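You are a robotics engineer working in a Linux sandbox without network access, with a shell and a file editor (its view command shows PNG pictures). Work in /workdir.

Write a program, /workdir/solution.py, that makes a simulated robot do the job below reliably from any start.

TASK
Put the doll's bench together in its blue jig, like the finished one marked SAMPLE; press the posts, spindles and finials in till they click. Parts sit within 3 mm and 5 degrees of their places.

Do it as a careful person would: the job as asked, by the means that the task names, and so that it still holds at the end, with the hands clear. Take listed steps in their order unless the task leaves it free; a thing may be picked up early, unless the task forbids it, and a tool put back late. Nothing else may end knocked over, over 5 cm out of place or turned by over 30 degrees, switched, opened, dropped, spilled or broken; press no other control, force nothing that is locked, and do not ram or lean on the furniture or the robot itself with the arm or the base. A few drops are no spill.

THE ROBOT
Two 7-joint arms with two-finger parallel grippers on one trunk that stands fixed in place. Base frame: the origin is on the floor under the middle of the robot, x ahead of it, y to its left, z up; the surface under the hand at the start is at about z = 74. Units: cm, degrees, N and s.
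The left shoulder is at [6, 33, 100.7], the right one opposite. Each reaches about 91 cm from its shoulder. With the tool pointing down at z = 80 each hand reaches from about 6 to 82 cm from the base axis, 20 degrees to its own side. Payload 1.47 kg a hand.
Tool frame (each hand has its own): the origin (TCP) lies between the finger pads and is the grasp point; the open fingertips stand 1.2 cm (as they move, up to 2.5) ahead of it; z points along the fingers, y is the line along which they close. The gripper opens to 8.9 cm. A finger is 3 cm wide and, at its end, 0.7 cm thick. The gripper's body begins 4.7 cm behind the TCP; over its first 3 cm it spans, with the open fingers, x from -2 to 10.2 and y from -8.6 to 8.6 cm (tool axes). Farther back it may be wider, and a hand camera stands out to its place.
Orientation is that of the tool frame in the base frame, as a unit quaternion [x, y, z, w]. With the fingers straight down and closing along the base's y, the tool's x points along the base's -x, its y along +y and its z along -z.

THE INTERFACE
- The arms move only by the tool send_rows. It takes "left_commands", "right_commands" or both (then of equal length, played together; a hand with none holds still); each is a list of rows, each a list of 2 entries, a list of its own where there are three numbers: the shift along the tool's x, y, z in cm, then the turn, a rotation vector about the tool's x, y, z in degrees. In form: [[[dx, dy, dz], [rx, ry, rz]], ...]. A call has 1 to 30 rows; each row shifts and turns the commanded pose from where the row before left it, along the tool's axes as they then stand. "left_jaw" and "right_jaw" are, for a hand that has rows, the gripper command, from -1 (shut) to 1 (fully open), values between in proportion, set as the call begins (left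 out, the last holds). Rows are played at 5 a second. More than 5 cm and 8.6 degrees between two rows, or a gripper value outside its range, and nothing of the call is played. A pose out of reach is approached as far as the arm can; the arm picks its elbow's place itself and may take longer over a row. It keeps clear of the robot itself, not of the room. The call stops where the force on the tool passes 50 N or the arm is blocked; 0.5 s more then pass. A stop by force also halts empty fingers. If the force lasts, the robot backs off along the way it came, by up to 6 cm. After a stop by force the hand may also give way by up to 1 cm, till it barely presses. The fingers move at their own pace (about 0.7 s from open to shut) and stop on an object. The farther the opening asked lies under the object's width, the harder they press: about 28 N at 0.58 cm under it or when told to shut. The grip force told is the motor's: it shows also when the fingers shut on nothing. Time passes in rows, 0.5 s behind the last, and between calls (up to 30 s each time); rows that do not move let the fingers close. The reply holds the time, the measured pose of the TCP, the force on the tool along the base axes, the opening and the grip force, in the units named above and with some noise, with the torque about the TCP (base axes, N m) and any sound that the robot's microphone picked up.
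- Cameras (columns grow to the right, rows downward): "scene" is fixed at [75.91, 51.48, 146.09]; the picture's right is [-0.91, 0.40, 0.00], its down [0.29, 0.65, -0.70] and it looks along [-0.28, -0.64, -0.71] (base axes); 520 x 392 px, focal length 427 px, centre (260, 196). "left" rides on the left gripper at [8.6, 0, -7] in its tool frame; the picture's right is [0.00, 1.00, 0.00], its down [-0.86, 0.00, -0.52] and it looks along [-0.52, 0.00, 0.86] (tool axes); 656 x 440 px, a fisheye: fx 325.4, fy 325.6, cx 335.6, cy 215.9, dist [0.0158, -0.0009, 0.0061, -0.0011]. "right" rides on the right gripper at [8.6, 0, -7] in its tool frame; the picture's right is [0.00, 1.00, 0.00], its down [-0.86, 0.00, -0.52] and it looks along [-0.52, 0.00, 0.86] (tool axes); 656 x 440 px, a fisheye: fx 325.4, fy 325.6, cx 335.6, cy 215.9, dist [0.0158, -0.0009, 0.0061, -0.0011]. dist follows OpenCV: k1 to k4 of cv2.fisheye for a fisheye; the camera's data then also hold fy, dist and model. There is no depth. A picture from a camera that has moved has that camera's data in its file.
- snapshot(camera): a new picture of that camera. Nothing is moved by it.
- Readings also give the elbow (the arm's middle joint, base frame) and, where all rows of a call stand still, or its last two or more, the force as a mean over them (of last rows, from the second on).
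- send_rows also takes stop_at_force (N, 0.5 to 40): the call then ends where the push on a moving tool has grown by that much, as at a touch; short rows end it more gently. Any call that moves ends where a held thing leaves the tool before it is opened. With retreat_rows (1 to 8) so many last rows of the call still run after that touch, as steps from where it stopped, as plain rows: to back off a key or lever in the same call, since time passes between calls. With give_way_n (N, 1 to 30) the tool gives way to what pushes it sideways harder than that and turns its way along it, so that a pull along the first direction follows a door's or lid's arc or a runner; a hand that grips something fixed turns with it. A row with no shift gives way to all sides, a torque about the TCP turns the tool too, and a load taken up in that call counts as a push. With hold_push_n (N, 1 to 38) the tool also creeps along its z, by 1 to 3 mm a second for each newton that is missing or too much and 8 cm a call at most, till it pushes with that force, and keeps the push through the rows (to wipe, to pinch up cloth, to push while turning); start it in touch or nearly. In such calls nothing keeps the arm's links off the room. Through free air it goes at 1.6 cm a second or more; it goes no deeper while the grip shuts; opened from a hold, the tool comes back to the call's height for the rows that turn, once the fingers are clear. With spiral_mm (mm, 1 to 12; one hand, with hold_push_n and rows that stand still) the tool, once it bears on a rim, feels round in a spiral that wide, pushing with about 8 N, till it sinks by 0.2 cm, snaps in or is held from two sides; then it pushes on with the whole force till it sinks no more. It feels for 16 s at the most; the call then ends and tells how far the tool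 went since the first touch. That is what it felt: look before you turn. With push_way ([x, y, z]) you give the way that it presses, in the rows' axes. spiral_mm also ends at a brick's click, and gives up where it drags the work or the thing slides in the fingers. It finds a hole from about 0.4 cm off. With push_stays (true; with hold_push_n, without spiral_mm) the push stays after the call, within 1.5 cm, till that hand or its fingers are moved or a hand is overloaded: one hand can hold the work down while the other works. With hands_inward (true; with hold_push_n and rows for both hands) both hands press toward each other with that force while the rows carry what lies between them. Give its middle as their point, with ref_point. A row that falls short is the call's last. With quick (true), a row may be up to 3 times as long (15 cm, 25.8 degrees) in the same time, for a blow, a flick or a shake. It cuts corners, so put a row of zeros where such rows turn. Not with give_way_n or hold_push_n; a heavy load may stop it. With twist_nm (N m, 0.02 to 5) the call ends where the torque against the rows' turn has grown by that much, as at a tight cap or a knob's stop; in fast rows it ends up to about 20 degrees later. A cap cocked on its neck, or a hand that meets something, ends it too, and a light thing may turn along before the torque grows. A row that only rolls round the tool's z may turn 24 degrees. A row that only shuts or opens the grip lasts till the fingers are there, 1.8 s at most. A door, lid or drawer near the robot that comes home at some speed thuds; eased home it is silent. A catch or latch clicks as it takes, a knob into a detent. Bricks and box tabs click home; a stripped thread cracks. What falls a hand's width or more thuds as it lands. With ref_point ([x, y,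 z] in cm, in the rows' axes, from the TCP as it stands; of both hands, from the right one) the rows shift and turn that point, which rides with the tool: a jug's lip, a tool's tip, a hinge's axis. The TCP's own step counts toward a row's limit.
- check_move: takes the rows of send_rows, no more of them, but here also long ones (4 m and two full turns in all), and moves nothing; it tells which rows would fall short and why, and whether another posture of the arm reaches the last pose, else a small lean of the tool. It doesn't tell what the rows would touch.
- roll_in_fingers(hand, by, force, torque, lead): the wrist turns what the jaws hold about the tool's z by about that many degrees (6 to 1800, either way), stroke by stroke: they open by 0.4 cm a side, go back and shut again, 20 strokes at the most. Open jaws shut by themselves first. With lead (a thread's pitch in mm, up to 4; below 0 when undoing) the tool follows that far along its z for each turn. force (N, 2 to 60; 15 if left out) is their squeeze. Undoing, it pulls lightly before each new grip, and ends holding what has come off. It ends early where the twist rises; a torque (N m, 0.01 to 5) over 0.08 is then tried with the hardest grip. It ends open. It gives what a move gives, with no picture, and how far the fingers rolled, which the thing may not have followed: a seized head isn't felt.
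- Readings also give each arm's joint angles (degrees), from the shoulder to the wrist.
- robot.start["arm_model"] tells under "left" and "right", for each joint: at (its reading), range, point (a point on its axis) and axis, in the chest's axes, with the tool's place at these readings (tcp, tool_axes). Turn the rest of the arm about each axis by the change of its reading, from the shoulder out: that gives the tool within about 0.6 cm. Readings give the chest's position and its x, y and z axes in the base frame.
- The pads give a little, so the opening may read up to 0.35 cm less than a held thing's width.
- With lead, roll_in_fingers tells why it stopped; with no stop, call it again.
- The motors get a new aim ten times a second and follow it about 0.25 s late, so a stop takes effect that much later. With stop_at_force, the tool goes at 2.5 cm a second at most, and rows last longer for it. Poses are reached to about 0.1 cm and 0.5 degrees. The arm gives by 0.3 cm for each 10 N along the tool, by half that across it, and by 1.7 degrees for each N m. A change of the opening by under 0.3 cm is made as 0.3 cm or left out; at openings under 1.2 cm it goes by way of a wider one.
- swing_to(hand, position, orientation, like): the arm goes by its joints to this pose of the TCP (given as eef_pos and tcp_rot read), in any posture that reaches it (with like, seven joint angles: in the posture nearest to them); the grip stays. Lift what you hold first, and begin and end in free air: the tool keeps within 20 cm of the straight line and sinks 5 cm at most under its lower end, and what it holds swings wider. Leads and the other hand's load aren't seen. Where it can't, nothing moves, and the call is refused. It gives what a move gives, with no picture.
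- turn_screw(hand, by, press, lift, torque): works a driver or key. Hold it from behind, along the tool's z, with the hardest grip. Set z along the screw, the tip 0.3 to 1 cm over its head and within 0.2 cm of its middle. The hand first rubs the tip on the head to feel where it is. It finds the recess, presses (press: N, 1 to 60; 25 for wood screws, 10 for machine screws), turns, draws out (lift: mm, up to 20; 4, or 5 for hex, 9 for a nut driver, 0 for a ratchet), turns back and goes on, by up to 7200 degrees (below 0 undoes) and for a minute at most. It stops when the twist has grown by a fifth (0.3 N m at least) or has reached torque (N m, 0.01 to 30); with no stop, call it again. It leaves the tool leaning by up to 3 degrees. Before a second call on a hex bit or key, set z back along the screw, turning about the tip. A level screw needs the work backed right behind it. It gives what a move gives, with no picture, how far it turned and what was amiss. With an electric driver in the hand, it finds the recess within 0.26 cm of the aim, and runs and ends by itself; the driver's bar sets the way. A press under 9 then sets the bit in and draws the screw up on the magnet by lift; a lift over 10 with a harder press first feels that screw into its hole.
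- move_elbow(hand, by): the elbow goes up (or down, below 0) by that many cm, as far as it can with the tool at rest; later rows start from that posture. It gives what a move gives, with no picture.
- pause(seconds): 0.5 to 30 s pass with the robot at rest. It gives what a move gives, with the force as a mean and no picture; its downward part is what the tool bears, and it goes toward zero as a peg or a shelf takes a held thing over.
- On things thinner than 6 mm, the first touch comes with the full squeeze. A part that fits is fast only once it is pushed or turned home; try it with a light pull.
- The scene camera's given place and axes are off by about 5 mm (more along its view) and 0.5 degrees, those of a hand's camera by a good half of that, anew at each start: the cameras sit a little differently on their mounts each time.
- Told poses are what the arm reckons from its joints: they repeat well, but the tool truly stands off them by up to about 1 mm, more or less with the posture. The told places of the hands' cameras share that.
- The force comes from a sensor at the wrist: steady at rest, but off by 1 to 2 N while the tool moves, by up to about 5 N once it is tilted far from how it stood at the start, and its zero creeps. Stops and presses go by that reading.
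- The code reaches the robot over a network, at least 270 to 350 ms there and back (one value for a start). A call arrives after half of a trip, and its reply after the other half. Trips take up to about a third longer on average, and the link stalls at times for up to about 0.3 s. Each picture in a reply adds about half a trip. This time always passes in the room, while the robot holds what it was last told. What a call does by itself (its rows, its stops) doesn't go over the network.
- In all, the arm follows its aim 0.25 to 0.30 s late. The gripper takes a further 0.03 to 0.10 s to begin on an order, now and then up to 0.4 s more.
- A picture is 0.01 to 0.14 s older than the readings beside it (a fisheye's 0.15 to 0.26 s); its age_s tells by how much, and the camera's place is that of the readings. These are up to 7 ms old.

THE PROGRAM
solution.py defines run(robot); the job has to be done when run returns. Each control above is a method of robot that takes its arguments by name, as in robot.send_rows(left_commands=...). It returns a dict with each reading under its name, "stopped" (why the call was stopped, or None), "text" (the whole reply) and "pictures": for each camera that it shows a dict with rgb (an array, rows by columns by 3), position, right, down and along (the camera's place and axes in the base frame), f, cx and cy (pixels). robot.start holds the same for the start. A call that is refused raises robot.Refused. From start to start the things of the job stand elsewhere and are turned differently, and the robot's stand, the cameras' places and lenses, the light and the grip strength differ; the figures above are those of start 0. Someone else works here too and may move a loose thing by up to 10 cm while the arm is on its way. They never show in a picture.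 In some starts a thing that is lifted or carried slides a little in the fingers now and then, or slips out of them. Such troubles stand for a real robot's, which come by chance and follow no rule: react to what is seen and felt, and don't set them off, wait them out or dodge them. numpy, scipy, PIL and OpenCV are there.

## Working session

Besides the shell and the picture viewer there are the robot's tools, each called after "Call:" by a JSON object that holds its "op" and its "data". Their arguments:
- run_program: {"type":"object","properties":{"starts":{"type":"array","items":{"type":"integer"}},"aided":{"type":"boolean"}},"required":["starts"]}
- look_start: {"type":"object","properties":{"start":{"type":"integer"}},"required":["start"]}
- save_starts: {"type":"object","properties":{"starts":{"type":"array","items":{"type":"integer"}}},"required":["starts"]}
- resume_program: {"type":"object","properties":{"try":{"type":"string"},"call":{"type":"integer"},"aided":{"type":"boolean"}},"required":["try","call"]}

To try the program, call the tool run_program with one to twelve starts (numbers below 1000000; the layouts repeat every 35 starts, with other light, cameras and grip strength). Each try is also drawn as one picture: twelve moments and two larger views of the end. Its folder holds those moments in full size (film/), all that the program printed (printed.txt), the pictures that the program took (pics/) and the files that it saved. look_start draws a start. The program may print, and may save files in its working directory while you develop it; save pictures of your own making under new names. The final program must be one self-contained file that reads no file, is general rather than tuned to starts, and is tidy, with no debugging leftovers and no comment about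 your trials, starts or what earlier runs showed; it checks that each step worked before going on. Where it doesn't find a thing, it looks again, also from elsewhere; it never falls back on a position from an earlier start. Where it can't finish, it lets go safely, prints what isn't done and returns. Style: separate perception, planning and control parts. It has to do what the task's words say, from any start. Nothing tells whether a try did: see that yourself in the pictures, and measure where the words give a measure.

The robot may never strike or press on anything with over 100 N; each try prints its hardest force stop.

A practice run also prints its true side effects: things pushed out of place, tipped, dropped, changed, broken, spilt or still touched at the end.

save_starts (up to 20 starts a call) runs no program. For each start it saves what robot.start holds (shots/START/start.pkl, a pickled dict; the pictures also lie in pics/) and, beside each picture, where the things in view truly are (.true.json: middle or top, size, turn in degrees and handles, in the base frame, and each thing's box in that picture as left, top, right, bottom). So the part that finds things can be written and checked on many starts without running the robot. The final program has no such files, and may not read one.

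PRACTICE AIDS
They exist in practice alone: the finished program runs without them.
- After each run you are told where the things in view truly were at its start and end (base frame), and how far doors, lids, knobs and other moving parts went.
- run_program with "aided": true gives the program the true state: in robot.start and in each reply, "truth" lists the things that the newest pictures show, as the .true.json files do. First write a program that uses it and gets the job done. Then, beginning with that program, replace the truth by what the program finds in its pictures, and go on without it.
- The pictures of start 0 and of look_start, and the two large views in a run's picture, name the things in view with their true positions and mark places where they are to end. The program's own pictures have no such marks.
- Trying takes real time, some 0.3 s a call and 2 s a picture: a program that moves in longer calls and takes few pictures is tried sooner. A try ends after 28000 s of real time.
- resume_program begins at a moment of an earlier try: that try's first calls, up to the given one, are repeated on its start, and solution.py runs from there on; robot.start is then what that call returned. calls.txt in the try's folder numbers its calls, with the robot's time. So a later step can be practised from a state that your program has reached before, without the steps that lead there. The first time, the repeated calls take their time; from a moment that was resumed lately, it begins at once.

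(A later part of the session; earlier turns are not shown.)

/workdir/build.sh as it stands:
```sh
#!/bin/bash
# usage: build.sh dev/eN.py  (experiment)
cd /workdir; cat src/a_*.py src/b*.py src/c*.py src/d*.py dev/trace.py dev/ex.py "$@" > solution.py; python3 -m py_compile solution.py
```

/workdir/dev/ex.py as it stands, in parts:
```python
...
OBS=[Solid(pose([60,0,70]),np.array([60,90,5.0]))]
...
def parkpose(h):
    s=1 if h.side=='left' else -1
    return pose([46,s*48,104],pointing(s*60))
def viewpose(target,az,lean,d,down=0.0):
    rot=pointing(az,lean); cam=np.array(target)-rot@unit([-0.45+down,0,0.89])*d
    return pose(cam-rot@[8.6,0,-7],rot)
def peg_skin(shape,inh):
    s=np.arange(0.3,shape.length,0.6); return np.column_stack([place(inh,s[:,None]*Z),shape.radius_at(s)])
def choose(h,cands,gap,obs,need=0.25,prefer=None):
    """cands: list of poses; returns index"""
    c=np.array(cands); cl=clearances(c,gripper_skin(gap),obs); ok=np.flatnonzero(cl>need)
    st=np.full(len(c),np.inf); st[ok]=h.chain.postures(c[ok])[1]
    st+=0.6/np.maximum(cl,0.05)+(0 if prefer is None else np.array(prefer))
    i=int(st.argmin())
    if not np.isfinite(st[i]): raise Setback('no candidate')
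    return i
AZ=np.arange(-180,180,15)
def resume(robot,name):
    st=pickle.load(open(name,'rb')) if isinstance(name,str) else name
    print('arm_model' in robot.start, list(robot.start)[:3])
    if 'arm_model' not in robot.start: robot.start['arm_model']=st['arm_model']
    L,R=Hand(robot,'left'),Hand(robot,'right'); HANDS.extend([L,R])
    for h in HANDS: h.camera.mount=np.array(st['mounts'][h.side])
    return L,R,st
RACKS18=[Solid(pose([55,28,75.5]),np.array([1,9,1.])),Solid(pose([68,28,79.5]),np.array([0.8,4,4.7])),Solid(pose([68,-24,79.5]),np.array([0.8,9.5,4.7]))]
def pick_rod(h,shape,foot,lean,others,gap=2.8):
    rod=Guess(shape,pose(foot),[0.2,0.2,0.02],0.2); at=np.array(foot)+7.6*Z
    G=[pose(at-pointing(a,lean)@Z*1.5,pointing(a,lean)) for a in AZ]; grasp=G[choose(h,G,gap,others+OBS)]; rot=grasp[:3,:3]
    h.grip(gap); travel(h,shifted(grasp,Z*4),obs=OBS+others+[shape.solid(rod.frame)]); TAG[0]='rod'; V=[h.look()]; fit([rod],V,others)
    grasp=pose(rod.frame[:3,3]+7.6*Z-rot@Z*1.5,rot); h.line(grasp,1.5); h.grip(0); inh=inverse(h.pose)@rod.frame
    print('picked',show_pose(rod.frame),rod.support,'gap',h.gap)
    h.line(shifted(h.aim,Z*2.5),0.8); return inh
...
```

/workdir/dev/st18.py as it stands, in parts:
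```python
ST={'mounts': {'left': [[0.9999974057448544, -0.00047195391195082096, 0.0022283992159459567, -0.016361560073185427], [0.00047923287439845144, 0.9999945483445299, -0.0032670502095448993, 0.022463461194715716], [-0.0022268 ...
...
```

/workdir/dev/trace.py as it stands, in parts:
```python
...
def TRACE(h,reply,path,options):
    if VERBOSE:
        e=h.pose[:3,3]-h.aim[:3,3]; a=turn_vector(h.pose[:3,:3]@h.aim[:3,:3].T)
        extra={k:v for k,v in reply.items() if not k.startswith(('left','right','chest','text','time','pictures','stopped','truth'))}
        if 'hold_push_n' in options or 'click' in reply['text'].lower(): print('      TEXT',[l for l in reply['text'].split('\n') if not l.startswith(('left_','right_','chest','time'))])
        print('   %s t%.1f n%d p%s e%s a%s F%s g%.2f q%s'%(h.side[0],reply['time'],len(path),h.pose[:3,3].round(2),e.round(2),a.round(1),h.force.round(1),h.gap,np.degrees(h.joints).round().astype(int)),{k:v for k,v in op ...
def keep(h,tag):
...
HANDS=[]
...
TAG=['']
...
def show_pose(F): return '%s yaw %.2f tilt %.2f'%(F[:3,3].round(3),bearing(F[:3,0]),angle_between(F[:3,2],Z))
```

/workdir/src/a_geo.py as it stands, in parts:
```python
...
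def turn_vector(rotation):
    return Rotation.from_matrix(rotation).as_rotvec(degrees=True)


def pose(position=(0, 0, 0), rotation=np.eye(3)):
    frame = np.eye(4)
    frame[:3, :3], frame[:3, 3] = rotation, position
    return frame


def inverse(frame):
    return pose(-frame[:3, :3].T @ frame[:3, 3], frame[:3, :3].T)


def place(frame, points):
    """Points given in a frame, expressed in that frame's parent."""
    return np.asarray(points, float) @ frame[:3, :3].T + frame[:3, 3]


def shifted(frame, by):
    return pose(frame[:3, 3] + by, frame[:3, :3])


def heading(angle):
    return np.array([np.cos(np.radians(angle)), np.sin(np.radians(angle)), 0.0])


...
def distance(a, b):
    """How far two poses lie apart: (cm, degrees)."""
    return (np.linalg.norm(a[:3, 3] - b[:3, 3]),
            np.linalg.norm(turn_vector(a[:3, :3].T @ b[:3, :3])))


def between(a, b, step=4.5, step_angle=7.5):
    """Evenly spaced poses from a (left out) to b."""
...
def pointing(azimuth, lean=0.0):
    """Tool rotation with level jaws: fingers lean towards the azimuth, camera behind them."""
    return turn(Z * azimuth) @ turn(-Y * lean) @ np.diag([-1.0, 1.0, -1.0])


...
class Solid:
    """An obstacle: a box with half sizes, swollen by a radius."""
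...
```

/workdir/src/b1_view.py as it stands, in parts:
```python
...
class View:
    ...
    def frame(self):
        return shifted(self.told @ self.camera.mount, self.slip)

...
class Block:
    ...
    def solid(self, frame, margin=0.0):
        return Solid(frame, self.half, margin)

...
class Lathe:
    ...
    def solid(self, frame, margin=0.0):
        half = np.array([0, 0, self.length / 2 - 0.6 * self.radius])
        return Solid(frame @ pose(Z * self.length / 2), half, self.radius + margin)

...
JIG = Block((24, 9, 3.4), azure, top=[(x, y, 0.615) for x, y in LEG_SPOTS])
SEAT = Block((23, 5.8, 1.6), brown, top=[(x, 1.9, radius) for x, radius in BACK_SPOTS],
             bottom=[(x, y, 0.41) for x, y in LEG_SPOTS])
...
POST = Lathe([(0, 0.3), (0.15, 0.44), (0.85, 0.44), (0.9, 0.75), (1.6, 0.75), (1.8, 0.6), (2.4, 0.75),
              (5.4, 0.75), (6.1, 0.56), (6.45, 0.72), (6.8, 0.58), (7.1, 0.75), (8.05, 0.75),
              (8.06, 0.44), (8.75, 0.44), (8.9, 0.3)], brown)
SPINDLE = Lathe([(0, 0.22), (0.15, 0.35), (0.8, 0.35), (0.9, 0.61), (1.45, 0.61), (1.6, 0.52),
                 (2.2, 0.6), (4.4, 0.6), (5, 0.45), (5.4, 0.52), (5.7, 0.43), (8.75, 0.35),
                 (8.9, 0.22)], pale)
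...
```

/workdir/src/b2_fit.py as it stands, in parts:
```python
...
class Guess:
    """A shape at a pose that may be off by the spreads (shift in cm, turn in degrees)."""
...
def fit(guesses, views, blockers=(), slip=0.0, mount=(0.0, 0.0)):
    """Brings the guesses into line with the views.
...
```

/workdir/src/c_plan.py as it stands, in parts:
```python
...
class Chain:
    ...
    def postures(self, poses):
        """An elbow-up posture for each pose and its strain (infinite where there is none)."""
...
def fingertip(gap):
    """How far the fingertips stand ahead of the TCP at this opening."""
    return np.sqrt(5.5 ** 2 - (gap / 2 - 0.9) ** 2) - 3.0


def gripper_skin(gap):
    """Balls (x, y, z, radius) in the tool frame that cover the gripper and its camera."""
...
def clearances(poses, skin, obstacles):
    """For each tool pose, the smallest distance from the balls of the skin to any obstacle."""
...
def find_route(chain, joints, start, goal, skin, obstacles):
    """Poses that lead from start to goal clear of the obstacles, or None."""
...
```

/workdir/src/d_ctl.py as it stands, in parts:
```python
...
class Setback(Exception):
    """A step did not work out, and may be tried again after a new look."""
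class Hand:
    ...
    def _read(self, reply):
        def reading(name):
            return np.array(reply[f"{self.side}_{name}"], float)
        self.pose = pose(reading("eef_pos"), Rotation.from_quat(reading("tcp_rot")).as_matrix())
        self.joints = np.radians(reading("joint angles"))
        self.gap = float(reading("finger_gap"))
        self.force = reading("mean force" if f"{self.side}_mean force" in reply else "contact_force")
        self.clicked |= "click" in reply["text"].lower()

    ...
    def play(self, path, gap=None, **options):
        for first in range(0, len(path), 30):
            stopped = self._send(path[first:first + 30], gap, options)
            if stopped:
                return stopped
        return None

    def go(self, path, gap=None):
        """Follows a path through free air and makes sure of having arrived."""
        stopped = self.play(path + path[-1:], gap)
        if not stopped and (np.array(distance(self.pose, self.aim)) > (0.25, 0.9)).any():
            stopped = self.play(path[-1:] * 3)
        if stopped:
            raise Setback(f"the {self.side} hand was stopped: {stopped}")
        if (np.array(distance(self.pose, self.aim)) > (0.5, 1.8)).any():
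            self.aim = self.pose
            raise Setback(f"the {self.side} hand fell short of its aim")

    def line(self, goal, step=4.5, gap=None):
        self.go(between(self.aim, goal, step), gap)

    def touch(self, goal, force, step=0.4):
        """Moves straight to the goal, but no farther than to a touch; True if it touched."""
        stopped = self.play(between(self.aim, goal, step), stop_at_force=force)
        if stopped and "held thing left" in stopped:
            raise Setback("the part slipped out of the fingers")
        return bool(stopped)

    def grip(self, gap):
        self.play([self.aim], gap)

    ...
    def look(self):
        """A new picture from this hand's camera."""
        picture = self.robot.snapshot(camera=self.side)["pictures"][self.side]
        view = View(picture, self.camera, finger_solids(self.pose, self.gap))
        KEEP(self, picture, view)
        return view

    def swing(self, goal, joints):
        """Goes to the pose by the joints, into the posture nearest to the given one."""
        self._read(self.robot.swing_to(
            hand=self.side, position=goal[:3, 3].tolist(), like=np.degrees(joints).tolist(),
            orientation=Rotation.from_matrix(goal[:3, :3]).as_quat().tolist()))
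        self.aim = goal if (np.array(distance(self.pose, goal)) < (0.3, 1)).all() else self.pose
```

View /workdir/view/m.png

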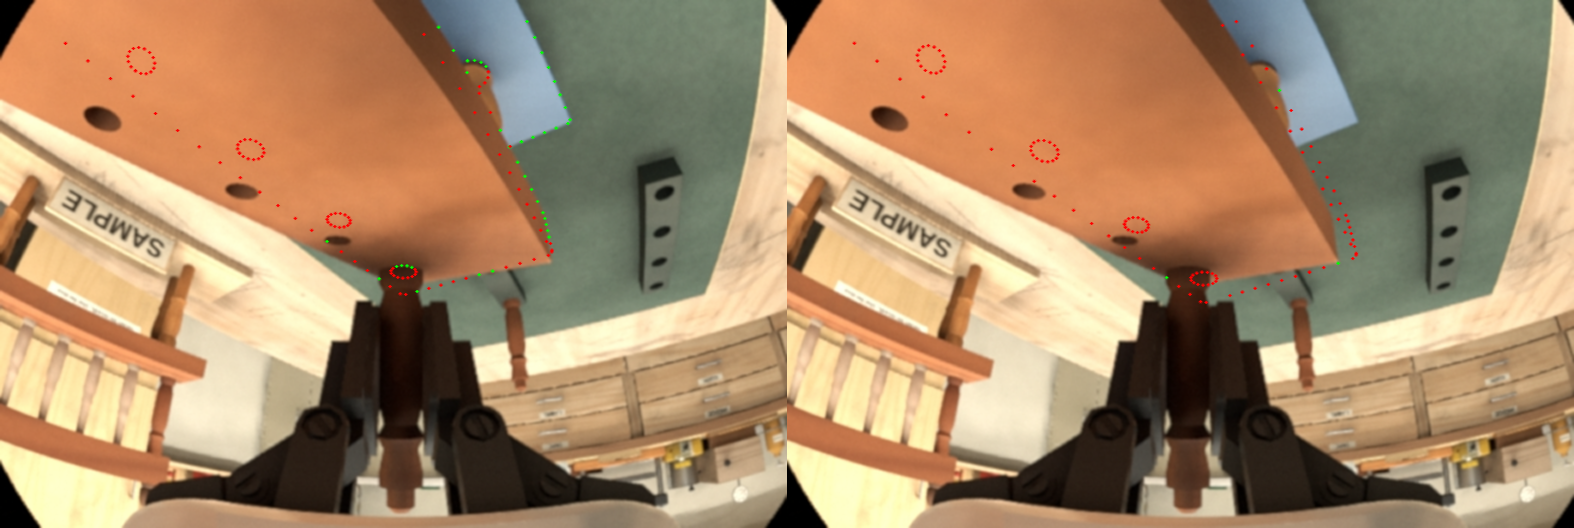

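```bash
cd /workdir; python3 - <<'EOF'
s=open('src/d_ctl.py').read()
s=s.replace('''self.clicked |= "click" in reply["text"].lower()''','''self.clicked |= any(sound in str(reply.get("heard")) for sound in ("snap", "click"))''')
open('src/d_ctl.py','w').write(s)
s=open('dev/trace.py').read()
import re
s='\n'.join(l for l in s.split('\n') if 'TEXT' not in l)
s=s.replace(",{k:v for k,v in options.items()} or '',(reply['stopped'] or '')[:90]",",[v for k,v in options.items() if k!='push_way'] or '',(reply['stopped'] or '')[:18]").replace(" q%s'%("," '%(").replace(",np.degrees(h.joints).round().astype(int))",")")
open('dev/trace.py','w').write(s)
EOF
cat >> dev/ex.py <<'EOF'
def other_solids(h):
    o=[x for x in HANDS if x is not h][0]
    return [Solid(o.pose@pose([0,0,-15]),np.array([0,0,9.]),6.0),Solid(o.pose@pose([0,0,-2]),np.array([1.5,2.5,4.5]),0.3),Solid(o.pose@pose([9.6,0,-8.5]),np.zeros(3),2.8)]
def poke(h,point,obs,leans=(0,10,20),away=None):
    tip=fingertip(0); C=[(a,l) for a in AZ for l in leans]
    G=[pose(point-pointing(a,l)@Z*tip,pointing(a,l)) for a,l in C]
    i=choose(h,[shifted(g,Z*1.2) for g in G],0,obs+other_solids(h),prefer=[l/20+(0 if away is None else 2*(g[:3,2]@away)+0.5*(-g[:3,0]@away)) for (a,l),g in zip(C,G)]); print('poke',h.side,C[i])
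    h.grip(0); travel2(h,shifted(G[i],Z*1.2),obs); return G[i]
def travel2(h,goal,obs,extra=None):
    skin=gripper_skin(h.gap)
    if extra is not None: skin=np.vstack([skin,extra])
    path=find_route(h.chain,h.joints,h.aim,goal,skin,obs+other_solids(h))
    if path is None: raise Setback('no route')
    h.go(path)
def press(h,top,obs,away=None):
    global VERBOSE
    g=poke(h,top,obs,away=away); VERBOSE=True; h.clicked=False
    h.touch(shifted(g,-Z*1.0),3,0.2); z0=h.pose[2,3]; print(' first touch',(z0-g[2,3]).round(3))
    for F in (8,14,20,26,34):
        h.touch(shifted(g,-Z*3.2),F,0.11); print(' F',F,(h.pose[2,3]-z0).round(3),h.clicked)
        if h.clicked: break
    VERBOSE=False; h.line(shifted(g,Z*2))
def hold(h,point,obs,away):
    global VERBOSE
    g=poke(h,point,obs,leans=(10,20,30),away=away); VERBOSE=True
    h.touch(shifted(g,-Z*1.0),3,0.2); h.play([h.aim]*8,hold_push_n=8,push_way=(h.aim[:3,:3].T@-Z).tolist(),push_stays=True); VERBOSE=False
    return g
def set_rod(h,shape,foot,k,lean,seat,others,placed,offsets=()):
    global VERBOSE
    inh=pick_rod(h,shape,foot,lean,others); skin=peg_skin(shape,inh)
    hole=place(seat.frame,[*SEAT.top[k,:2],0.8])
    G=[pose(hole-0.85*Z-pointing(a,lean)@inh[:3,3],pointing(a,lean)) for a in AZ]; i=choose(h,G,2.6,OBS+others); over=shifted(G[i],1.45*Z); print('az',AZ[i])
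    travel2(h,shifted(over,Z*1.5),OBS+others,skin); h.line(over)
    def err_now():
        TAG[0]='over'; v=h.look(); rod=Guess(shape,h.pose@inh,[0.04,0.04,0.03],0.4,pivot=Z*7.5); fit([seat,rod],[v],placed)
        hole=place(seat.frame,[*SEAT.top[k,:2],0.8]); err=hole-rod.frame[:3,3]
        print(' over: moved',(rod.frame[:3,3]-(h.pose@inh)[:3,3]).round(2),'sup %.2f %.2f'%(rod.support,seat.support),'err',err.round(2),'trk',(h.pose[:3,3]-h.aim[:3,3]).round(2))
        return err,hole,inverse(h.pose)@rod.frame
    for off in [*offsets,(0,0)]:
        err,hole,now=err_now(); side=np.array(off)@np.array([heading(AZ[i]),heading(AZ[i]+90)])
        goal=shifted(h.pose,err*[1,1,0]+side); goal[:3,:3]=over[:3,:3]
        h.line(shifted(goal,Z*0.6)); h.line(goal); err,hole,now=err_now()
        t=h.touch(shifted(h.aim,-Z*1.8),3,0.15); print('  off',off,'touch',t,'depth',(hole[2]-(h.pose@now)[2,3]).round(2),h.force.round(1),h.clicked)
        if any(off): h.line(goal,0.5)
    h.grip(2.6); h.line(shifted(h.aim,Z*4),2)
    rod=Guess(shape,pose(hole-0.85*Z),0.1,1); TAG[0]='done'; fit([seat,rod],[h.look()],placed); print(' done',show_pose(inverse(seat.frame)@rod.frame),rod.support)
    return rod
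EOF
cat > dev/e8.py <<'EOF'
def main(robot):
    global VERBOSE
    L,R,st=resume(robot,ST); VERBOSE=False
    jig=Guess(JIG,np.array(st['jig'])); seat=Guess(SEAT,np.array(st['seat']),0.2,1)
    OBS.extend([JIG.solid(jig.frame),Solid(seat.frame@pose(-Z*2.5),np.array([11.5,2.9,3.3]))]+RACKS18[:1])
    posts=[[68,25,75.2],[68,31,75.2]]; sp=[[68,-15.5-4.4*k,75.2] for k in range(5)]
    stand=[POST.solid(pose(p)) for p in posts]+[SPINDLE.solid(pose(p)) for p in sp]; placed=[]
    for n,k,offs in ((0,6,()),(1,0,((0,0.1),(0,-0.15),(0.15,0),(0,0.22)))):
        stand[n]=None; others=[s for s in stand if s is not None]+placed
        rod=set_rod(L,POST,posts[n],k,25,seat,others,placed,offs); placed.append(POST.solid(rod.frame)); obs=OBS+others+placed[-1:]
        travel2(L,parkpose(L),obs)
        p,o=(R,L) if k==6 else (L,R); sg=1 if k==6 else -1; along=seat.frame[:3,0]*sg
        g=hold(o,place(seat.frame,[-6*sg,-0.3,0.8]),obs,-along)
        press(p,place(rod.frame,Z*8.9),obs,along)
        o.aim=o.pose; o.line(shifted(g,Z*3))
        rod2=Guess(POST,rod.frame,0.15,1); TAG[0]='pressed'; fit([seat,rod2],[o.look()]); print(' pressed',show_pose(inverse(seat.frame)@rod2.frame),rod2.support,show_pose(seat.frame))
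        travel2(p,parkpose(p),obs); travel2(o,parkpose(o),obs)
    print('ST',repr(dict(seat=seat.frame.round(5).tolist())))
EOF
./build.sh dev/st18.py dev/e8.py
```

```text
(no output)
```

Call:
{"op": "resume_program", "data": {"try": "012_start18", "call": 123}}

```text
start 18: the program ran to its end; ended at 360 s after 38 calls; force stops 0; side effects: none; picture: runs/014_start18/film.png
truly, at the start (base frame, cm): blue leg jig middle [65.6, 0.3, 76.7], turned 95.0 degrees; doll bench leg middle [55.0, 34.2, 79.4], turned -90.0 degrees; doll bench leg middle [55.0, 29.8, 79.4], turned -90.0 degrees; doll bench leg middle [55.0, 25.4, 79.4], turned -90.0 degrees; doll bench leg middle [55.0, 21.0, 79.4], turned -90.0 degrees; doll bench seat middle [52.6, 5.3, 75.8], turned -84.0 degrees; crest rail middle [42.8, -7.2, 75.3], turned 97.0 degrees; pale back spindle middle [68.0, -15.5, 79.6], turned -90.0 degrees; pale back spindle middle [68.0, -19.9, 79.6], turned -90.0 degrees; pale back spindle middle [68.0, -24.3, 79.6], turned -90.0 degrees; pale back spindle middle [68.0, -28.7, 79.6], turned -90.0 degrees; pale back spindle middle [68.0, -33.1, 79.6], turned -90.0 degrees; thick back post middle [68.0, 31.0, 79.6], turned -90.0 degrees; thick back post middle [68.0, 25.0, 79.6], turned -90.0 degrees; acorn finial middle [58.3, -16.8, 75.7], turned 6.0 degrees; acorn finial middle [49.2, -31.4, 75.7], turned -107.0 degrees
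truly, at the end (base frame, cm): blue leg jig middle [65.6, 0.3, 76.7], turned 95.0 degrees; doll bench leg middle [63.1, 8.1, 79.8], turned 59.0 degrees; doll bench leg middle [64.5, -7.9, 79.8], turned 170.0 degrees; doll bench leg middle [66.8, 8.4, 79.8], turned 75.0 degrees; doll bench leg middle [68.1, -7.6, 79.8], turned 106.0 degrees; doll bench seat middle [65.6, 0.2, 84.0], turned -85.0 degrees; crest rail middle [42.8, -7.2, 75.3], turned 97.0 degrees; pale back spindle middle [68.0, -15.5, 79.6], turned -90.0 degrees; pale back spindle middle [68.0, -19.9, 79.6], turned -90.0 degrees; pale back spindle middle [68.0, -24.3, 79.6], turned -90.0 degrees; pale back spindle middle [68.0, -28.7, 79.6], turned -90.0 degrees; pale back spindle middle [68.0, -33.1, 79.6], turned -90.0 degrees; thick back post middle [68.0, 31.0, 79.6], turned -90.0 degrees; thick back post middle [68.4, -9.6, 88.2], turned 17.0 degrees; acorn finial middle [58.3, -16.8, 75.7], turned 6.0 degrees; acorn finial middle [49.2, -31.4, 75.7], turned -107.0 degrees
True ['stopped', 'text', 'time']
picked [68.001 25.035 75.198] yaw -0.00 tilt 0.02 0.7039473684210527 gap 1.44
az 0
 over: moved [ 0.02 -0.   -0.01] sup 0.69 0.98 err [ 0.09  0.01 -0.24] trk [-0.05 -0.01 -0.31]
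 over: moved [-0.01 -0.04 -0.03] sup 0.72 0.97 err [0.08 0.02 0.08] trk [-0.07 -0.01 -0.29]
  off (0, 0) touch True depth 0.96 [-1.   0.   0.9] False
 done [10.002  1.935 -0.121] yaw 85.08 tilt 0.43 0.6956521739130435
poke left (np.int64(-105), 10)
   l t327.7 n12 p[64.89  6.66 87.46] e[ 0.01 -0.01 -0.01] a[ 0.3  0.2 -0.3] F[-0.8  0.3  0.6] g0.00  [3] stopped in row 9 ( 
   l t330.2 n8 p[64.95  6.63 87.45] e[ 0.07 -0.04 -0.02] a[ 0.2 -0.1 -0.2] F[-1.8  0.6  6.9] g0.00  [8, True]  
poke right (np.int64(90), 20)
   r t343.3 n12 p[ 68.34 -10.26  95.31] e[ 0.03  0.07 -0.  ] a[-0.  -0.1  0.1] F[ 0.1 -0.2  1.1] g0.00  [3] stopped in row 9 ( 
 first touch 0.245
   r t346.0 n30 p[ 68.45 -10.37  95.27] e[ 0.14 -0.04 -0.01] a[ 0.2 -0.7  0.2] F[ 0.  -0.4  1.7] g0.00  [8] stopped in row 9 ( 
 F 8 -0.04 False
   r t349.6 n30 p[ 68.44 -10.31  95.26] e[0.13 0.02 0.  ] a[ 0.1 -0.4  0.2] F[ 0.1 -0.3  3.3] g0.00  [14] stopped in row 14  
 F 14 -0.05 False
   r t354.4 n30 p[ 68.63 -10.39  95.09] e[ 0.32 -0.06 -0.  ] a[ 0.8 -1.6  0.2] F[-0.3 -0.6  3.3] g0.00  [20] stopped in row 20  {'heard': 'snap'}
 F 20 -0.22 True
Traceback (most recent call last):
  File "solution.py", line 784, in run
    try: main(robot)
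         ~~~~^^^^^^^
  File "solution.py", line 897, in main
    o.aim=o.pose; o.line(shifted(g,Z*3))
                  ~~~~~~^^^^^^^^^^^^^^^^
  File "solution.py", line 730, in line
    self.go(between(self.aim, goal, step), gap)
    ~~~~~~~^^^^^^^^^^^^^^^^^^^^^^^^^^^^^^^^^^^^
  File "solution.py", line 727, in go
    raise Setback(f"the {self.side} hand fell short of its aim")
<run_path>.Setback: the left hand fell short of its aim
```

```bash
cd /workdir; cut -c1-200 runs/014_start18/printed.txt | head -48
```

```text
True ['stopped', 'text', 'time']
picked [68.001 25.035 75.198] yaw -0.00 tilt 0.02 0.7039473684210527 gap 1.44
az 0
 over: moved [ 0.02 -0.   -0.01] sup 0.69 0.98 err [ 0.09  0.01 -0.24] trk [-0.05 -0.01 -0.31]
 over: moved [-0.01 -0.04 -0.03] sup 0.72 0.97 err [0.08 0.02 0.08] trk [-0.07 -0.01 -0.29]
  off (0, 0) touch True depth 0.96 [-1.   0.   0.9] False
 done [10.002  1.935 -0.121] yaw 85.08 tilt 0.43 0.6956521739130435
poke left (np.int64(-105), 10)
   l t327.7 n12 p[64.89  6.66 87.46] e[ 0.01 -0.01 -0.01] a[ 0.3  0.2 -0.3] F[-0.8  0.3  0.6] g0.00  [3] stopped in row 9 ( 
   l t330.2 n8 p[64.95  6.63 87.45] e[ 0.07 -0.04 -0.02] a[ 0.2 -0.1 -0.2] F[-1.8  0.6  6.9] g0.00  [8, True]  
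poke right (np.int64(90), 20)
   r t343.3 n12 p[ 68.34 -10.26  95.31] e[ 0.03  0.07 -0.  ] a[-0.  -0.1  0.1] F[ 0.1 -0.2  1.1] g0.00  [3] stopped in row 9 ( 
 first touch 0.245
   r t346.0 n30 p[ 68.45 -10.37  95.27] e[ 0.14 -0.04 -0.01] a[ 0.2 -0.7  0.2] F[ 0.  -0.4  1.7] g0.00  [8] stopped in row 9 ( 
 F 8 -0.04 False
   r t349.6 n30 p[ 68.44 -10.31  95.26] e[0.13 0.02 0.  ] a[ 0.1 -0.4  0.2] F[ 0.1 -0.3  3.3] g0.00  [14] stopped in row 14  
 F 14 -0.05 False
   r t354.4 n30 p[ 68.63 -10.39  95.09] e[ 0.32 -0.06 -0.  ] a[ 0.8 -1.6  0.2] F[-0.3 -0.6  3.3] g0.00  [20] stopped in row 20  {'heard': 'snap'}
 F 20 -0.22 True
Traceback (most recent call last):
  File "solution.py", line 784, in run
    try: main(robot)
         ~~~~^^^^^^^
  File "solution.py", line 897, in main
    o.aim=o.pose; o.line(shifted(g,Z*3))
                  ~~~~~~^^^^^^^^^^^^^^^^
  File "solution.py", line 730, in line
    self.go(between(self.aim, goal, step), gap)
    ~~~~~~~^^^^^^^^^^^^^^^^^^^^^^^^^^^^^^^^^^^^
  File "solution.py", line 727, in go
    raise Setback(f"the {self.side} hand fell short of its aim")
<run_path>.Setback: the left hand fell short of its aim
```

```bash
cd /workdir; python3 - <<'EOF'
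s=open('src/d_ctl.py').read()
i=s.index('    def go(self'); j=s.index('    def line(')
s=s[:i]+'''    def is_at(self, frame, leeway=1.0):
        return (np.array(distance(self.pose, frame)) < np.array([0.18, 0.8]) * leeway).all()

    def go(self, path, gap=None):
        """Follows a path through free air and makes sure of having arrived."""
        goal = path[-1]
        stopped = self.play(path + [goal], gap)
        if not stopped and not self.is_at(goal):
            stopped = self.play([goal] * 3)
        if not stopped and not self.is_at(goal) and self.is_at(goal, 12):
            self.aim = self.pose
            stopped = self.play(between(self.pose, goal, 1.0) + [goal] * 2)
        if stopped:
            raise Setback(f"the {self.side} hand was stopped: {stopped}")
        if not self.is_at(goal, 2.5):
            self.aim = self.pose
            raise Setback(f"the {self.side} hand fell short of its aim")

'''+s[j:]
s=s.replace("self.aim = goal if (np.array(distance(self.pose, goal)) < (0.3, 1)).all() else self.pose","self.aim = goal if self.is_at(goal, 1.5) else self.pose")
open('src/d_ctl.py','w').write(s)
s=open('dev/ex.py').read()
s=s.replace("goal=shifted(h.pose,err*[1,1,0]+side); goal[:3,:3]=over[:3,:3]","goal=shifted(h.aim,err*[1,1,0]+side)")
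s=s.replace("for F in (8,14,20,26,34):","for F in (14,20,26,34):").replace("shifted(g,-Z*3.2),F,0.11","shifted(g,-Z*4.2),F,0.15").replace("prefer=[l/20+","prefer=[l/5+")
s=s.replace("h.line(shifted(goal,Z*0.6)); h.line(goal);","h.line(goal);")
open('dev/ex.py','w').write(s)
EOF
./build.sh dev/st18.py dev/e8.py
```

```text
(no output)
```

Call:
{"op": "resume_program", "data": {"try": "012_start18", "call": 123}}

```text
start 18: the program ran to its end; ended at 496 s after 102 calls; force stops 0; side effects: none; picture: runs/015_start18/film.png
truly, at the start (base frame, cm): blue leg jig middle [65.6, 0.3, 76.7], turned 95.0 degrees; doll bench leg middle [55.0, 34.2, 79.4], turned -90.0 degrees; doll bench leg middle [55.0, 29.8, 79.4], turned -90.0 degrees; doll bench leg middle [55.0, 25.4, 79.4], turned -90.0 degrees; doll bench leg middle [55.0, 21.0, 79.4], turned -90.0 degrees; doll bench seat middle [52.6, 5.3, 75.8], turned -84.0 degrees; crest rail middle [42.8, -7.2, 75.3], turned 97.0 degrees; pale back spindle middle [68.0, -15.5, 79.6], turned -90.0 degrees; pale back spindle middle [68.0, -19.9, 79.6], turned -90.0 degrees; pale back spindle middle [68.0, -24.3, 79.6], turned -90.0 degrees; pale back spindle middle [68.0, -28.7, 79.6], turned -90.0 degrees; pale back spindle middle [68.0, -33.1, 79.6], turned -90.0 degrees; thick back post middle [68.0, 31.0, 79.6], turned -90.0 degrees; thick back post middle [68.0, 25.0, 79.6], turned -90.0 degrees; acorn finial middle [58.3, -16.8, 75.7], turned 6.0 degrees; acorn finial middle [49.2, -31.4, 75.7], turned -107.0 degrees
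truly, at the end (base frame, cm): blue leg jig middle [65.6, 0.3, 76.7], turned 95.0 degrees; doll bench leg middle [64.5, -7.8, 79.8], turned 170.0 degrees; doll bench leg middle [66.7, 8.4, 79.8], turned 76.0 degrees; doll bench leg middle [68.1, -7.5, 79.8], turned 106.0 degrees; doll bench seat middle [65.7, 0.3, 84.0], turned -85.0 degrees; crest rail middle [42.8, -7.2, 75.3], turned 97.0 degrees; pale back spindle middle [68.0, -15.5, 79.6], turned -90.0 degrees; pale back spindle middle [68.0, -19.9, 79.6], turned -90.0 degrees; pale back spindle middle [68.0, -24.3, 79.6], turned -90.0 degrees; pale back spindle middle [68.0, -28.7, 79.6], turned -90.0 degrees; pale back spindle middle [68.0, -33.1, 79.6], turned -90.0 degrees; thick back post middle [66.7, 10.4, 88.2], turned 80.0 degrees; thick back post middle [68.5, -9.5, 88.2], turned 15.0 degrees; acorn finial middle [58.3, -16.8, 75.7], turned 6.0 degrees; acorn finial middle [49.2, -31.4, 75.7], turned -107.0 degrees
ressed [ 9.976  2.004 -0.109] yaw 85.37 tilt 0.41 0.0 [65.556  0.264 84.003] yaw -85.37 tilt 0.19
picked [67.994 31.023 75.196] yaw -0.00 tilt 0.03 0.6554054054054054 gap 1.44
az 60
 over: moved [0.01 0.02 0.01] sup 0.81 0.95 err [-0.01  0.   -0.63] trk [ 0.01 -0.05  0.04]
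 over: moved [ 0.    0.01 -0.  ] sup 0.81 0.95 err [ 0.08 -0.04 -0.64] trk [ 0.03 -0.06  0.08]
  off (0, 0.1) touch True depth 0.94 [-0.2 -0.1  0.9] False
 over: moved [-0.03  0.02 -0.01] sup 0.83 0.95 err [ 0.03 -0.11 -0.56] trk [0.06 0.02 0.01]
 over: moved [-0.    0.03  0.01] sup 0.84 0.96 err [-0.1   0.08 -0.53] trk [ 0.    0.02 -0.04]
  off (0, -0.15) touch True depth 0.92 [-0.5  0.   0.9] False
 over: moved [-0.05  0.05 -0.01] sup 0.77 0.93 err [-0.02  0.03 -0.54] trk [ 0.07  0.02 -0.03]
 over: moved [-0.03  0.04 -0.01] sup 0.79 0.93 err [-0.13 -0.21 -0.53] trk [ 0.1   0.11 -0.02]
  off (0.15, 0) touch True depth 0.07 [-0.2 -0.1  0.6] False
 over: moved [-0.06  0.06 -0.01] sup 0.75 0.96 err [-0.14 -0.17 -0.53] trk [ 0.1   0.07 -0.03]
 over: moved [-0.01  0.04  0.  ] sup 0.81 0.93 err [ 0.16 -0.05 -0.51] trk [ 0.1   0.03 -0.06]
  off (0, 0.22) touch True depth 0.92 [-0.4 -0.3  0.8] False
 over: moved [-0.02  0.06 -0.01] sup 0.83 0.96 err [ 0.06 -0.06 -0.52] trk [ 0.11  0.09 -0.05]
 over: moved [-0.03  0.03 -0.01] sup 0.83 0.94 err [ 0.12  0.11 -0.61] trk [-0.02 -0.    0.05]
  off (0, 0) touch True depth 0.12 [-0.6  0.   0.5] False
 done [-10.009   1.92   -0.119] yaw 85.36 tilt 0.49 0.7985074626865671
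poke right (np.int64(-30), 10)
   r t455.2 n12 p[65.39 -5.52 87.6 ] e[ 0.07 -0.03  0.01] a[ 0.4  0.2 -0.1] F[-0.2  0.1  1.2] g0.00  [3] stopped in row 7 ( 
   r t457.6 n8 p[65.5  -5.44 87.61] e[0.18 0.05 0.02] a[ 0.3 -0.2  0. ] F[-0.8 -0.2  7. ] g0.00  [8, True]  
poke left (np.int64(-120), 0)
   l t468.4 n12 p[66.51 10.35 95.25] e[-0.07 -0.01 -0.  ] a[ 0.1  0.1 -0.4] F[-0.7  0.   0.4] g0.00  [3] stopped in row 9 ( 
 first touch 0.006
   l t471.4 n29 p[66.54 10.35 95.24] e[-0.04 -0.01  0.01] a[-0.1 -0.6 -0.4] F[-0.8  0.1  1.4] g0.00  [14] stopped in row 11  
 F 14 -0.01 False
   l t475.4 n28 p[66.78 10.34 95.14] e[ 0.2  -0.02 -0.  ] a[-0.2 -1.5 -0.4] F[-1.5  0.6  2.3] g0.00  [20] stopped in row 15  {'heard': 'snap'}
 F 20 -0.11 True
 pressed [-9.862  1.737 -0.233] yaw 84.84 tilt 0.29 0.875 [65.638  0.525 84.075] yaw -84.83 tilt 0.15
ST {'seat': [[0.09006, 0.99593, -0.00101, 65.63799], [-0.99594, 0.09005, -0.00249, 0.52508], [-0.00239, 0.00122, 0.99999, 84.07458], [0.0, 0.0, 0.0, 1.0]]}
```

```bash
cd /workdir; tail -1 runs/015_start18/printed.txt | sed 's/^ST \(.*\)/ST.update(\1)/' >> dev/st18.py; tail -1 runs/015_start18/calls.txt
python3 - <<'EOF'
s=open('/workdir/dev/ex.py').read()
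i=s.index("    for off in [*offsets"); j=s.index("    h.grip(2.6); h.line(shifted(h.aim,Z*4),2)\n    rod=Guess")
s=s[:i]+'''    err,hole,now=err_now()
    settle(h,pose(hole+0.3*Z-over[:3,:3]@now[:3,3],over[:3,:3]),[now[:3,3]]); err,hole,now=err_now()
    for F in (3,6):
        t=h.touch(shifted(h.aim,-Z*1.8),F,0.15); d=hole[2]-(h.pose@now)[2,3]; print('  touch',F,t,'depth',d.round(2),h.force.round(1),h.clicked)
        if d>0.6: break
'''+s[j:]
s+='''
def settle(h,goal,points):
    points=np.array(points); aim=goal
    for n in range(5):
        h.play(between(h.aim,shifted(aim,Z*1.2),1.0)+between(shifted(aim,Z*1.2),aim,0.25)+[aim])
        miss=place(goal,points)-place(h.pose,points); print('   settle',n,miss.round(2).tolist(),turn_vector(goal[:3,:3]@h.pose[:3,:3].T).round(1))
        if np.linalg.norm(miss[:,:2],axis=1).max()<0.045: break
        aim=shifted(aim,miss.mean(0)*[1,1,0])
        if len(points)>1: aim[:3,:3]=goal[:3,:3]@h.pose[:3,:3].T@aim[:3,:3]
'''
open('/workdir/dev/ex.py','w').write(s)
EOF
cat > dev/e9.py <<'EOF'
def main(robot):
    global VERBOSE
    L,R,st=resume(robot,ST); VERBOSE=False
    jig=Guess(JIG,np.array(st['jig'])); seat=Guess(SEAT,np.array(st['seat']),0.2,1)
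    OBS.extend([JIG.solid(jig.frame),Solid(seat.frame@pose(-Z*2.5),np.array([11.5,2.9,3.3]))]+RACKS18[:1])
    sp=[[68,-15.5-4.4*k,75.2] for k in range(5)]
    stand=[SPINDLE.solid(pose(p)) for p in sp]; placed=[POST.solid(seat.frame@pose([x,1.9,-0.25])) for x in (-10,10)]
    for n in range(5):
        stand[n]=None; others=[s for s in stand if s is not None]+placed
        rod=set_rod(R,SPINDLE,sp[n],n+1,25,seat,others,placed); placed.append(SPINDLE.solid(rod.frame)); obs=OBS+others+placed[-1:]
        p=R
        if n<2: travel2(R,parkpose(R),obs); p=L
        press(p,place(rod.frame,Z*8.9),obs)
        if n<2: travel2(L,parkpose(L),obs)
    travel2(R,parkpose(R),obs); L.grip(8.9); TAG[0]='row'
    for x,az,lean,d,z in ((-8,30,35,13,4),(-8,60,35,12,6),(-3,-30,35,13,4),(3,-30,40,12,3),(3,30,35,12,6),(-8,-70,30,12,5),(-8,-120,10,13,5),(-4,110,10,13,5),(-4,30,10,12,8)):
        for dd in (d,d+2,d+4):
            g=viewpose(place(seat.frame,[x,1.9,0.8+z]),az,lean,dd,0.05)
            if np.isfinite(L.chain.postures([g])[1][0]) and clearances([g],gripper_skin(8.9),obs)[0]>0.8:
                travel2(L,g,obs); L.look(); break
    travel2(L,parkpose(L),obs)
    print('ST',repr(dict(seat=seat.frame.round(5).tolist())))
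EOF
sed -i 's/g=poke(h,top,obs,away=away); VERBOSE=True/g=poke(h,top,obs,away=away); VERBOSE=False/' dev/ex.py
./build.sh dev/st18.py dev/e9.py
```

```text
225 495.4 s send_rows
```

Call:
{"op": "resume_program", "data": {"try": "015_start18", "call": 225}}

```text
start 18: the program ran to its end; ended at 850 s after 155 calls; force stops 0; side effects: none; picture: runs/016_start18/film.png
truly, at the start (base frame, cm): blue leg jig middle [65.6, 0.3, 76.7], turned 95.0 degrees; doll bench leg middle [55.0, 34.2, 79.4], turned -90.0 degrees; doll bench leg middle [55.0, 29.8, 79.4], turned -90.0 degrees; doll bench leg middle [55.0, 25.4, 79.4], turned -90.0 degrees; doll bench leg middle [55.0, 21.0, 79.4], turned -90.0 degrees; doll bench seat middle [52.6, 5.3, 75.8], turned -84.0 degrees; crest rail middle [42.8, -7.2, 75.3], turned 97.0 degrees; pale back spindle middle [68.0, -15.5, 79.6], turned -90.0 degrees; pale back spindle middle [68.0, -19.9, 79.6], turned -90.0 degrees; pale back spindle middle [68.0, -24.3, 79.6], turned -90.0 degrees; pale back spindle middle [68.0, -28.7, 79.6], turned -90.0 degrees; pale back spindle middle [68.0, -33.1, 79.6], turned -90.0 degrees; thick back post middle [68.0, 31.0, 79.6], turned -90.0 degrees; thick back post middle [68.0, 25.0, 79.6], turned -90.0 degrees; acorn finial middle [58.3, -16.8, 75.7], turned 6.0 degrees; acorn finial middle [49.2, -31.4, 75.7], turned -107.0 degrees
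truly, at the end (base frame, cm): blue leg jig middle [65.6, 0.3, 76.7], turned 95.0 degrees; doll bench leg middle [64.5, -7.8, 79.8], turned 170.0 degrees; doll bench leg middle [66.7, 8.4, 79.8], turned 76.0 degrees; doll bench leg middle [68.1, -7.5, 79.8], turned 106.0 degrees; doll bench seat middle [65.6, 0.3, 84.0], turned -85.0 degrees; crest rail middle [42.8, -7.2, 75.3], turned 97.0 degrees; pale back spindle middle [66.9, 7.1, 88.2], turned -104.0 degrees; pale back spindle middle [67.2, 3.8, 88.2], turned -101.0 degrees; pale back spindle middle [67.5, 0.5, 88.2], turned -90.0 degrees; pale back spindle middle [67.8, -2.8, 88.2], turned 89.0 degrees; pale back spindle middle [68.1, -6.1, 88.2], turned 110.0 degrees; thick back post middle [66.6, 10.5, 88.2], turned 80.0 degrees; thick back post middle [68.4, -9.5, 88.2], turned 15.0 degrees; acorn finial middle [58.3, -16.8, 75.7], turned 6.0 degrees; acorn finial middle [49.2, -31.4, 75.7], turned -107.0 degrees
3]
   settle 0 [[0.04, -0.02, 0.01]] [-0.2  0.   0.2]
   settle 1 [[-0.07, -0.03, 0.0]] [-0.2  0.   0.2]
   settle 2 [[0.05, 0.04, -0.04]] [-0.2  0.   0.2]
   settle 3 [[-0.09, -0.06, 0.06]] [-0.2  0.   0.2]
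   settle 4 [[0.03, -0.0, 0.02]] [-0.2  0.   0.2]
 over: moved [ 0.   -0.05 -0.01] sup 0.50 0.91 err [ 0.05  0.06 -0.25] trk [ 0.02  0.05 -0.02]
  touch 3 True depth 0.1 [0.1 1.  1.2] False
  touch 6 True depth 0.1 [0.2 0.7 1.2] False
 done [-3.302  1.924 -0.128] yaw 84.87 tilt 0.41 0.7152777777777778
poke left (np.int64(150), 0)
 first touch -0.117
 F 14 0.01 False
 F 20 -0.1 True
picked [ 68.025 -24.081  75.204] yaw -0.00 tilt 0.03 1.0 gap 0.87
az 90
 over: moved [ 0.07  0.   -0.  ] sup 0.68 0.96 err [-0.1  -0.02 -0.67] trk [0.1  0.   0.03]
   settle 0 [[-0.02, -0.03, -0.0]] [-0.1 -0.   0.4]
 over: moved [0.07 0.04 0.02] sup 0.70 0.92 err [-0.06 -0.02 -0.33] trk [0.01 0.02 0.  ]
  touch 3 True depth 0.97 [0.2 0.7 1.3] False
 done [ 0.047  1.938 -0.081] yaw 84.67 tilt 0.19 0.8357142857142857
poke right (np.int64(-15), 10)
 first touch 0.053
 F 14 -0.11 True
picked [ 68.051 -28.634  75.196] yaw 0.00 tilt 0.07 0.7435897435897436 gap 0.87
az 90
 over: moved [0.01 0.   0.01] sup 0.68 1.00 err [-0.05 -0.07 -0.6 ] trk [ 0.05  0.03 -0.01]
   settle 0 [[-0.08, -0.06, -0.02]] [-0.1  0.1 -0.1]
   settle 1 [[-0.04, -0.05, -0.03]] [-0.1  0.1 -0.1]
   settle 2 [[0.03, -0.01, 0.0]] [-0.1  0.1 -0.1]
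 over: moved [-0.02 -0.02 -0.02] sup 0.56 1.00 err [ 0.06  0.03 -0.27] trk [ 0.09  0.11 -0.  ]
  touch 3 True depth 0.97 [0.4 1.1 2.1] True
 done [ 3.319  1.889 -0.111] yaw 84.78 tilt 0.30 0.627906976744186
poke right (np.int64(75), 10)
 first touch 0.142
 F 14 -0.15 True
picked [ 67.969 -33.156  75.199] yaw -0.00 tilt 0.01 0.6987179487179487 gap 0.87
az 90
 over: moved [ 0.01 -0.   -0.01] sup 0.37 1.00 err [ 0.06 -0.08 -0.68] trk [-0.03  0.04  0.06]
   settle 0 [[0.09, -0.03, -0.05]] [-0.1 -0.1 -0.1]
   settle 1 [[-0.07, -0.01, -0.06]] [-0.1 -0.1 -0.1]
   settle 2 [[0.0, 0.03, -0.08]] [-0.1 -0.1 -0.1]
 over: moved [ 0.01  0.   -0.  ] sup 0.34 0.99 err [-0.01  0.04 -0.39] trk [-0.02  0.01  0.08]
  touch 3 True depth 0.04 [0.  0.7 1.4] True
  touch 6 True depth 0.04 [-0.4  1.   1.5] True
 done [ 6.612  1.91  -0.131] yaw 84.82 tilt 0.11 0.524390243902439
poke right (np.int64(-150), 0)
 first touch 0.08
 F 14 -0.12 True
ST {'seat': [[0.09024, 0.99591, -0.00305, 65.59223], [-0.99593, 0.09023, -0.00163, 0.57421], [-0.00135, 0.00318, 0.99999, 84.12759], [0.0, 0.0, 0.0, 1.0]]}
```

```bash
cd /workdir; cut -c1-150 runs/016_start18/printed.txt | head -42
```

```text
True ['stopped', 'text', 'time']
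picked [ 68.015 -15.207  75.207] yaw 0.00 tilt 0.08 0.8846153846153846 gap 0.84
az 90
 over: moved [ 0.02 -0.03 -0.01] sup 0.64 0.91 err [-0.11  0.03 -0.62] trk [0.05 0.03 0.02]
   settle 0 [[-0.04, -0.02, 0.0]] [-0.   0.2 -0.1]
   settle 1 [[0.02, -0.02, 0.04]] [-0.   0.2 -0.1]
 over: moved [0.02 0.01 0.01] sup 0.62 0.93 err [ 0.04 -0.06 -0.24] trk [-0.01  0.04 -0.04]
  touch 3 True depth 0.99 [0.  0.5 1.4] False
 done [-6.517  1.875 -0.031] yaw 84.80 tilt 0.45 0.823943661971831
poke left (np.int64(165), 0)
 first touch -0.102
 F 14 -0.02 False
 F 20 -0.12 True
picked [ 68.016 -19.576  75.205] yaw 0.00 tilt 0.07 0.8333333333333334 gap 0.87
az 90
 over: moved [ 0.01 -0.01 -0.01] sup 0.42 0.93 err [-0.04 -0.12 -0.61] trk [-0.04 -0.01  0.03]
   settle 0 [[0.04, -0.02, 0.01]] [-0.2  0.   0.2]
   settle 1 [[-0.07, -0.03, 0.0]] [-0.2  0.   0.2]
   settle 2 [[0.05, 0.04, -0.04]] [-0.2  0.   0.2]
   settle 3 [[-0.09, -0.06, 0.06]] [-0.2  0.   0.2]
   settle 4 [[0.03, -0.0, 0.02]] [-0.2  0.   0.2]
 over: moved [ 0.   -0.05 -0.01] sup 0.50 0.91 err [ 0.05  0.06 -0.25] trk [ 0.02  0.05 -0.02]
  touch 3 True depth 0.1 [0.1 1.  1.2] False
  touch 6 True depth 0.1 [0.2 0.7 1.2] False
 done [-3.302  1.924 -0.128] yaw 84.87 tilt 0.41 0.7152777777777778
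poke left (np.int64(150), 0)
 first touch -0.117
 F 14 0.01 False
 F 20 -0.1 True
picked [ 68.025 -24.081  75.204] yaw -0.00 tilt 0.03 1.0 gap 0.87
az 90
 over: moved [ 0.07  0.   -0.  ] sup 0.68 0.96 err [-0.1  -0.02 -0.67] trk [0.1  0.   0.03]
   settle 0 [[-0.02, -0.03, -0.0]] [-0.1 -0.   0.4]
 over: moved [0.07 0.04 0.02] sup 0.70 0.92 err [-0.06 -0.02 -0.33] trk [0.01 0.02 0.  ]
  touch 3 True depth 0.97 [0.2 0.7 1.3] False
 done [ 0.047  1.938 -0.081] yaw 84.67 tilt 0.19 0.8357142857142857
poke right (np.int64(-15), 10)
 first touch 0.053
 F 14 -0.11 True
picked [ 68.051 -28.634  75.196] yaw 0.00 tilt 0.07 0.7435897435897436 gap 0.87
az 90
 over: moved [0.01 0.   0.01] sup 0.68 1.00 err [-0.05 -0.07 -0.6 ] trk [ 0.05  0.03 -0.01]
```

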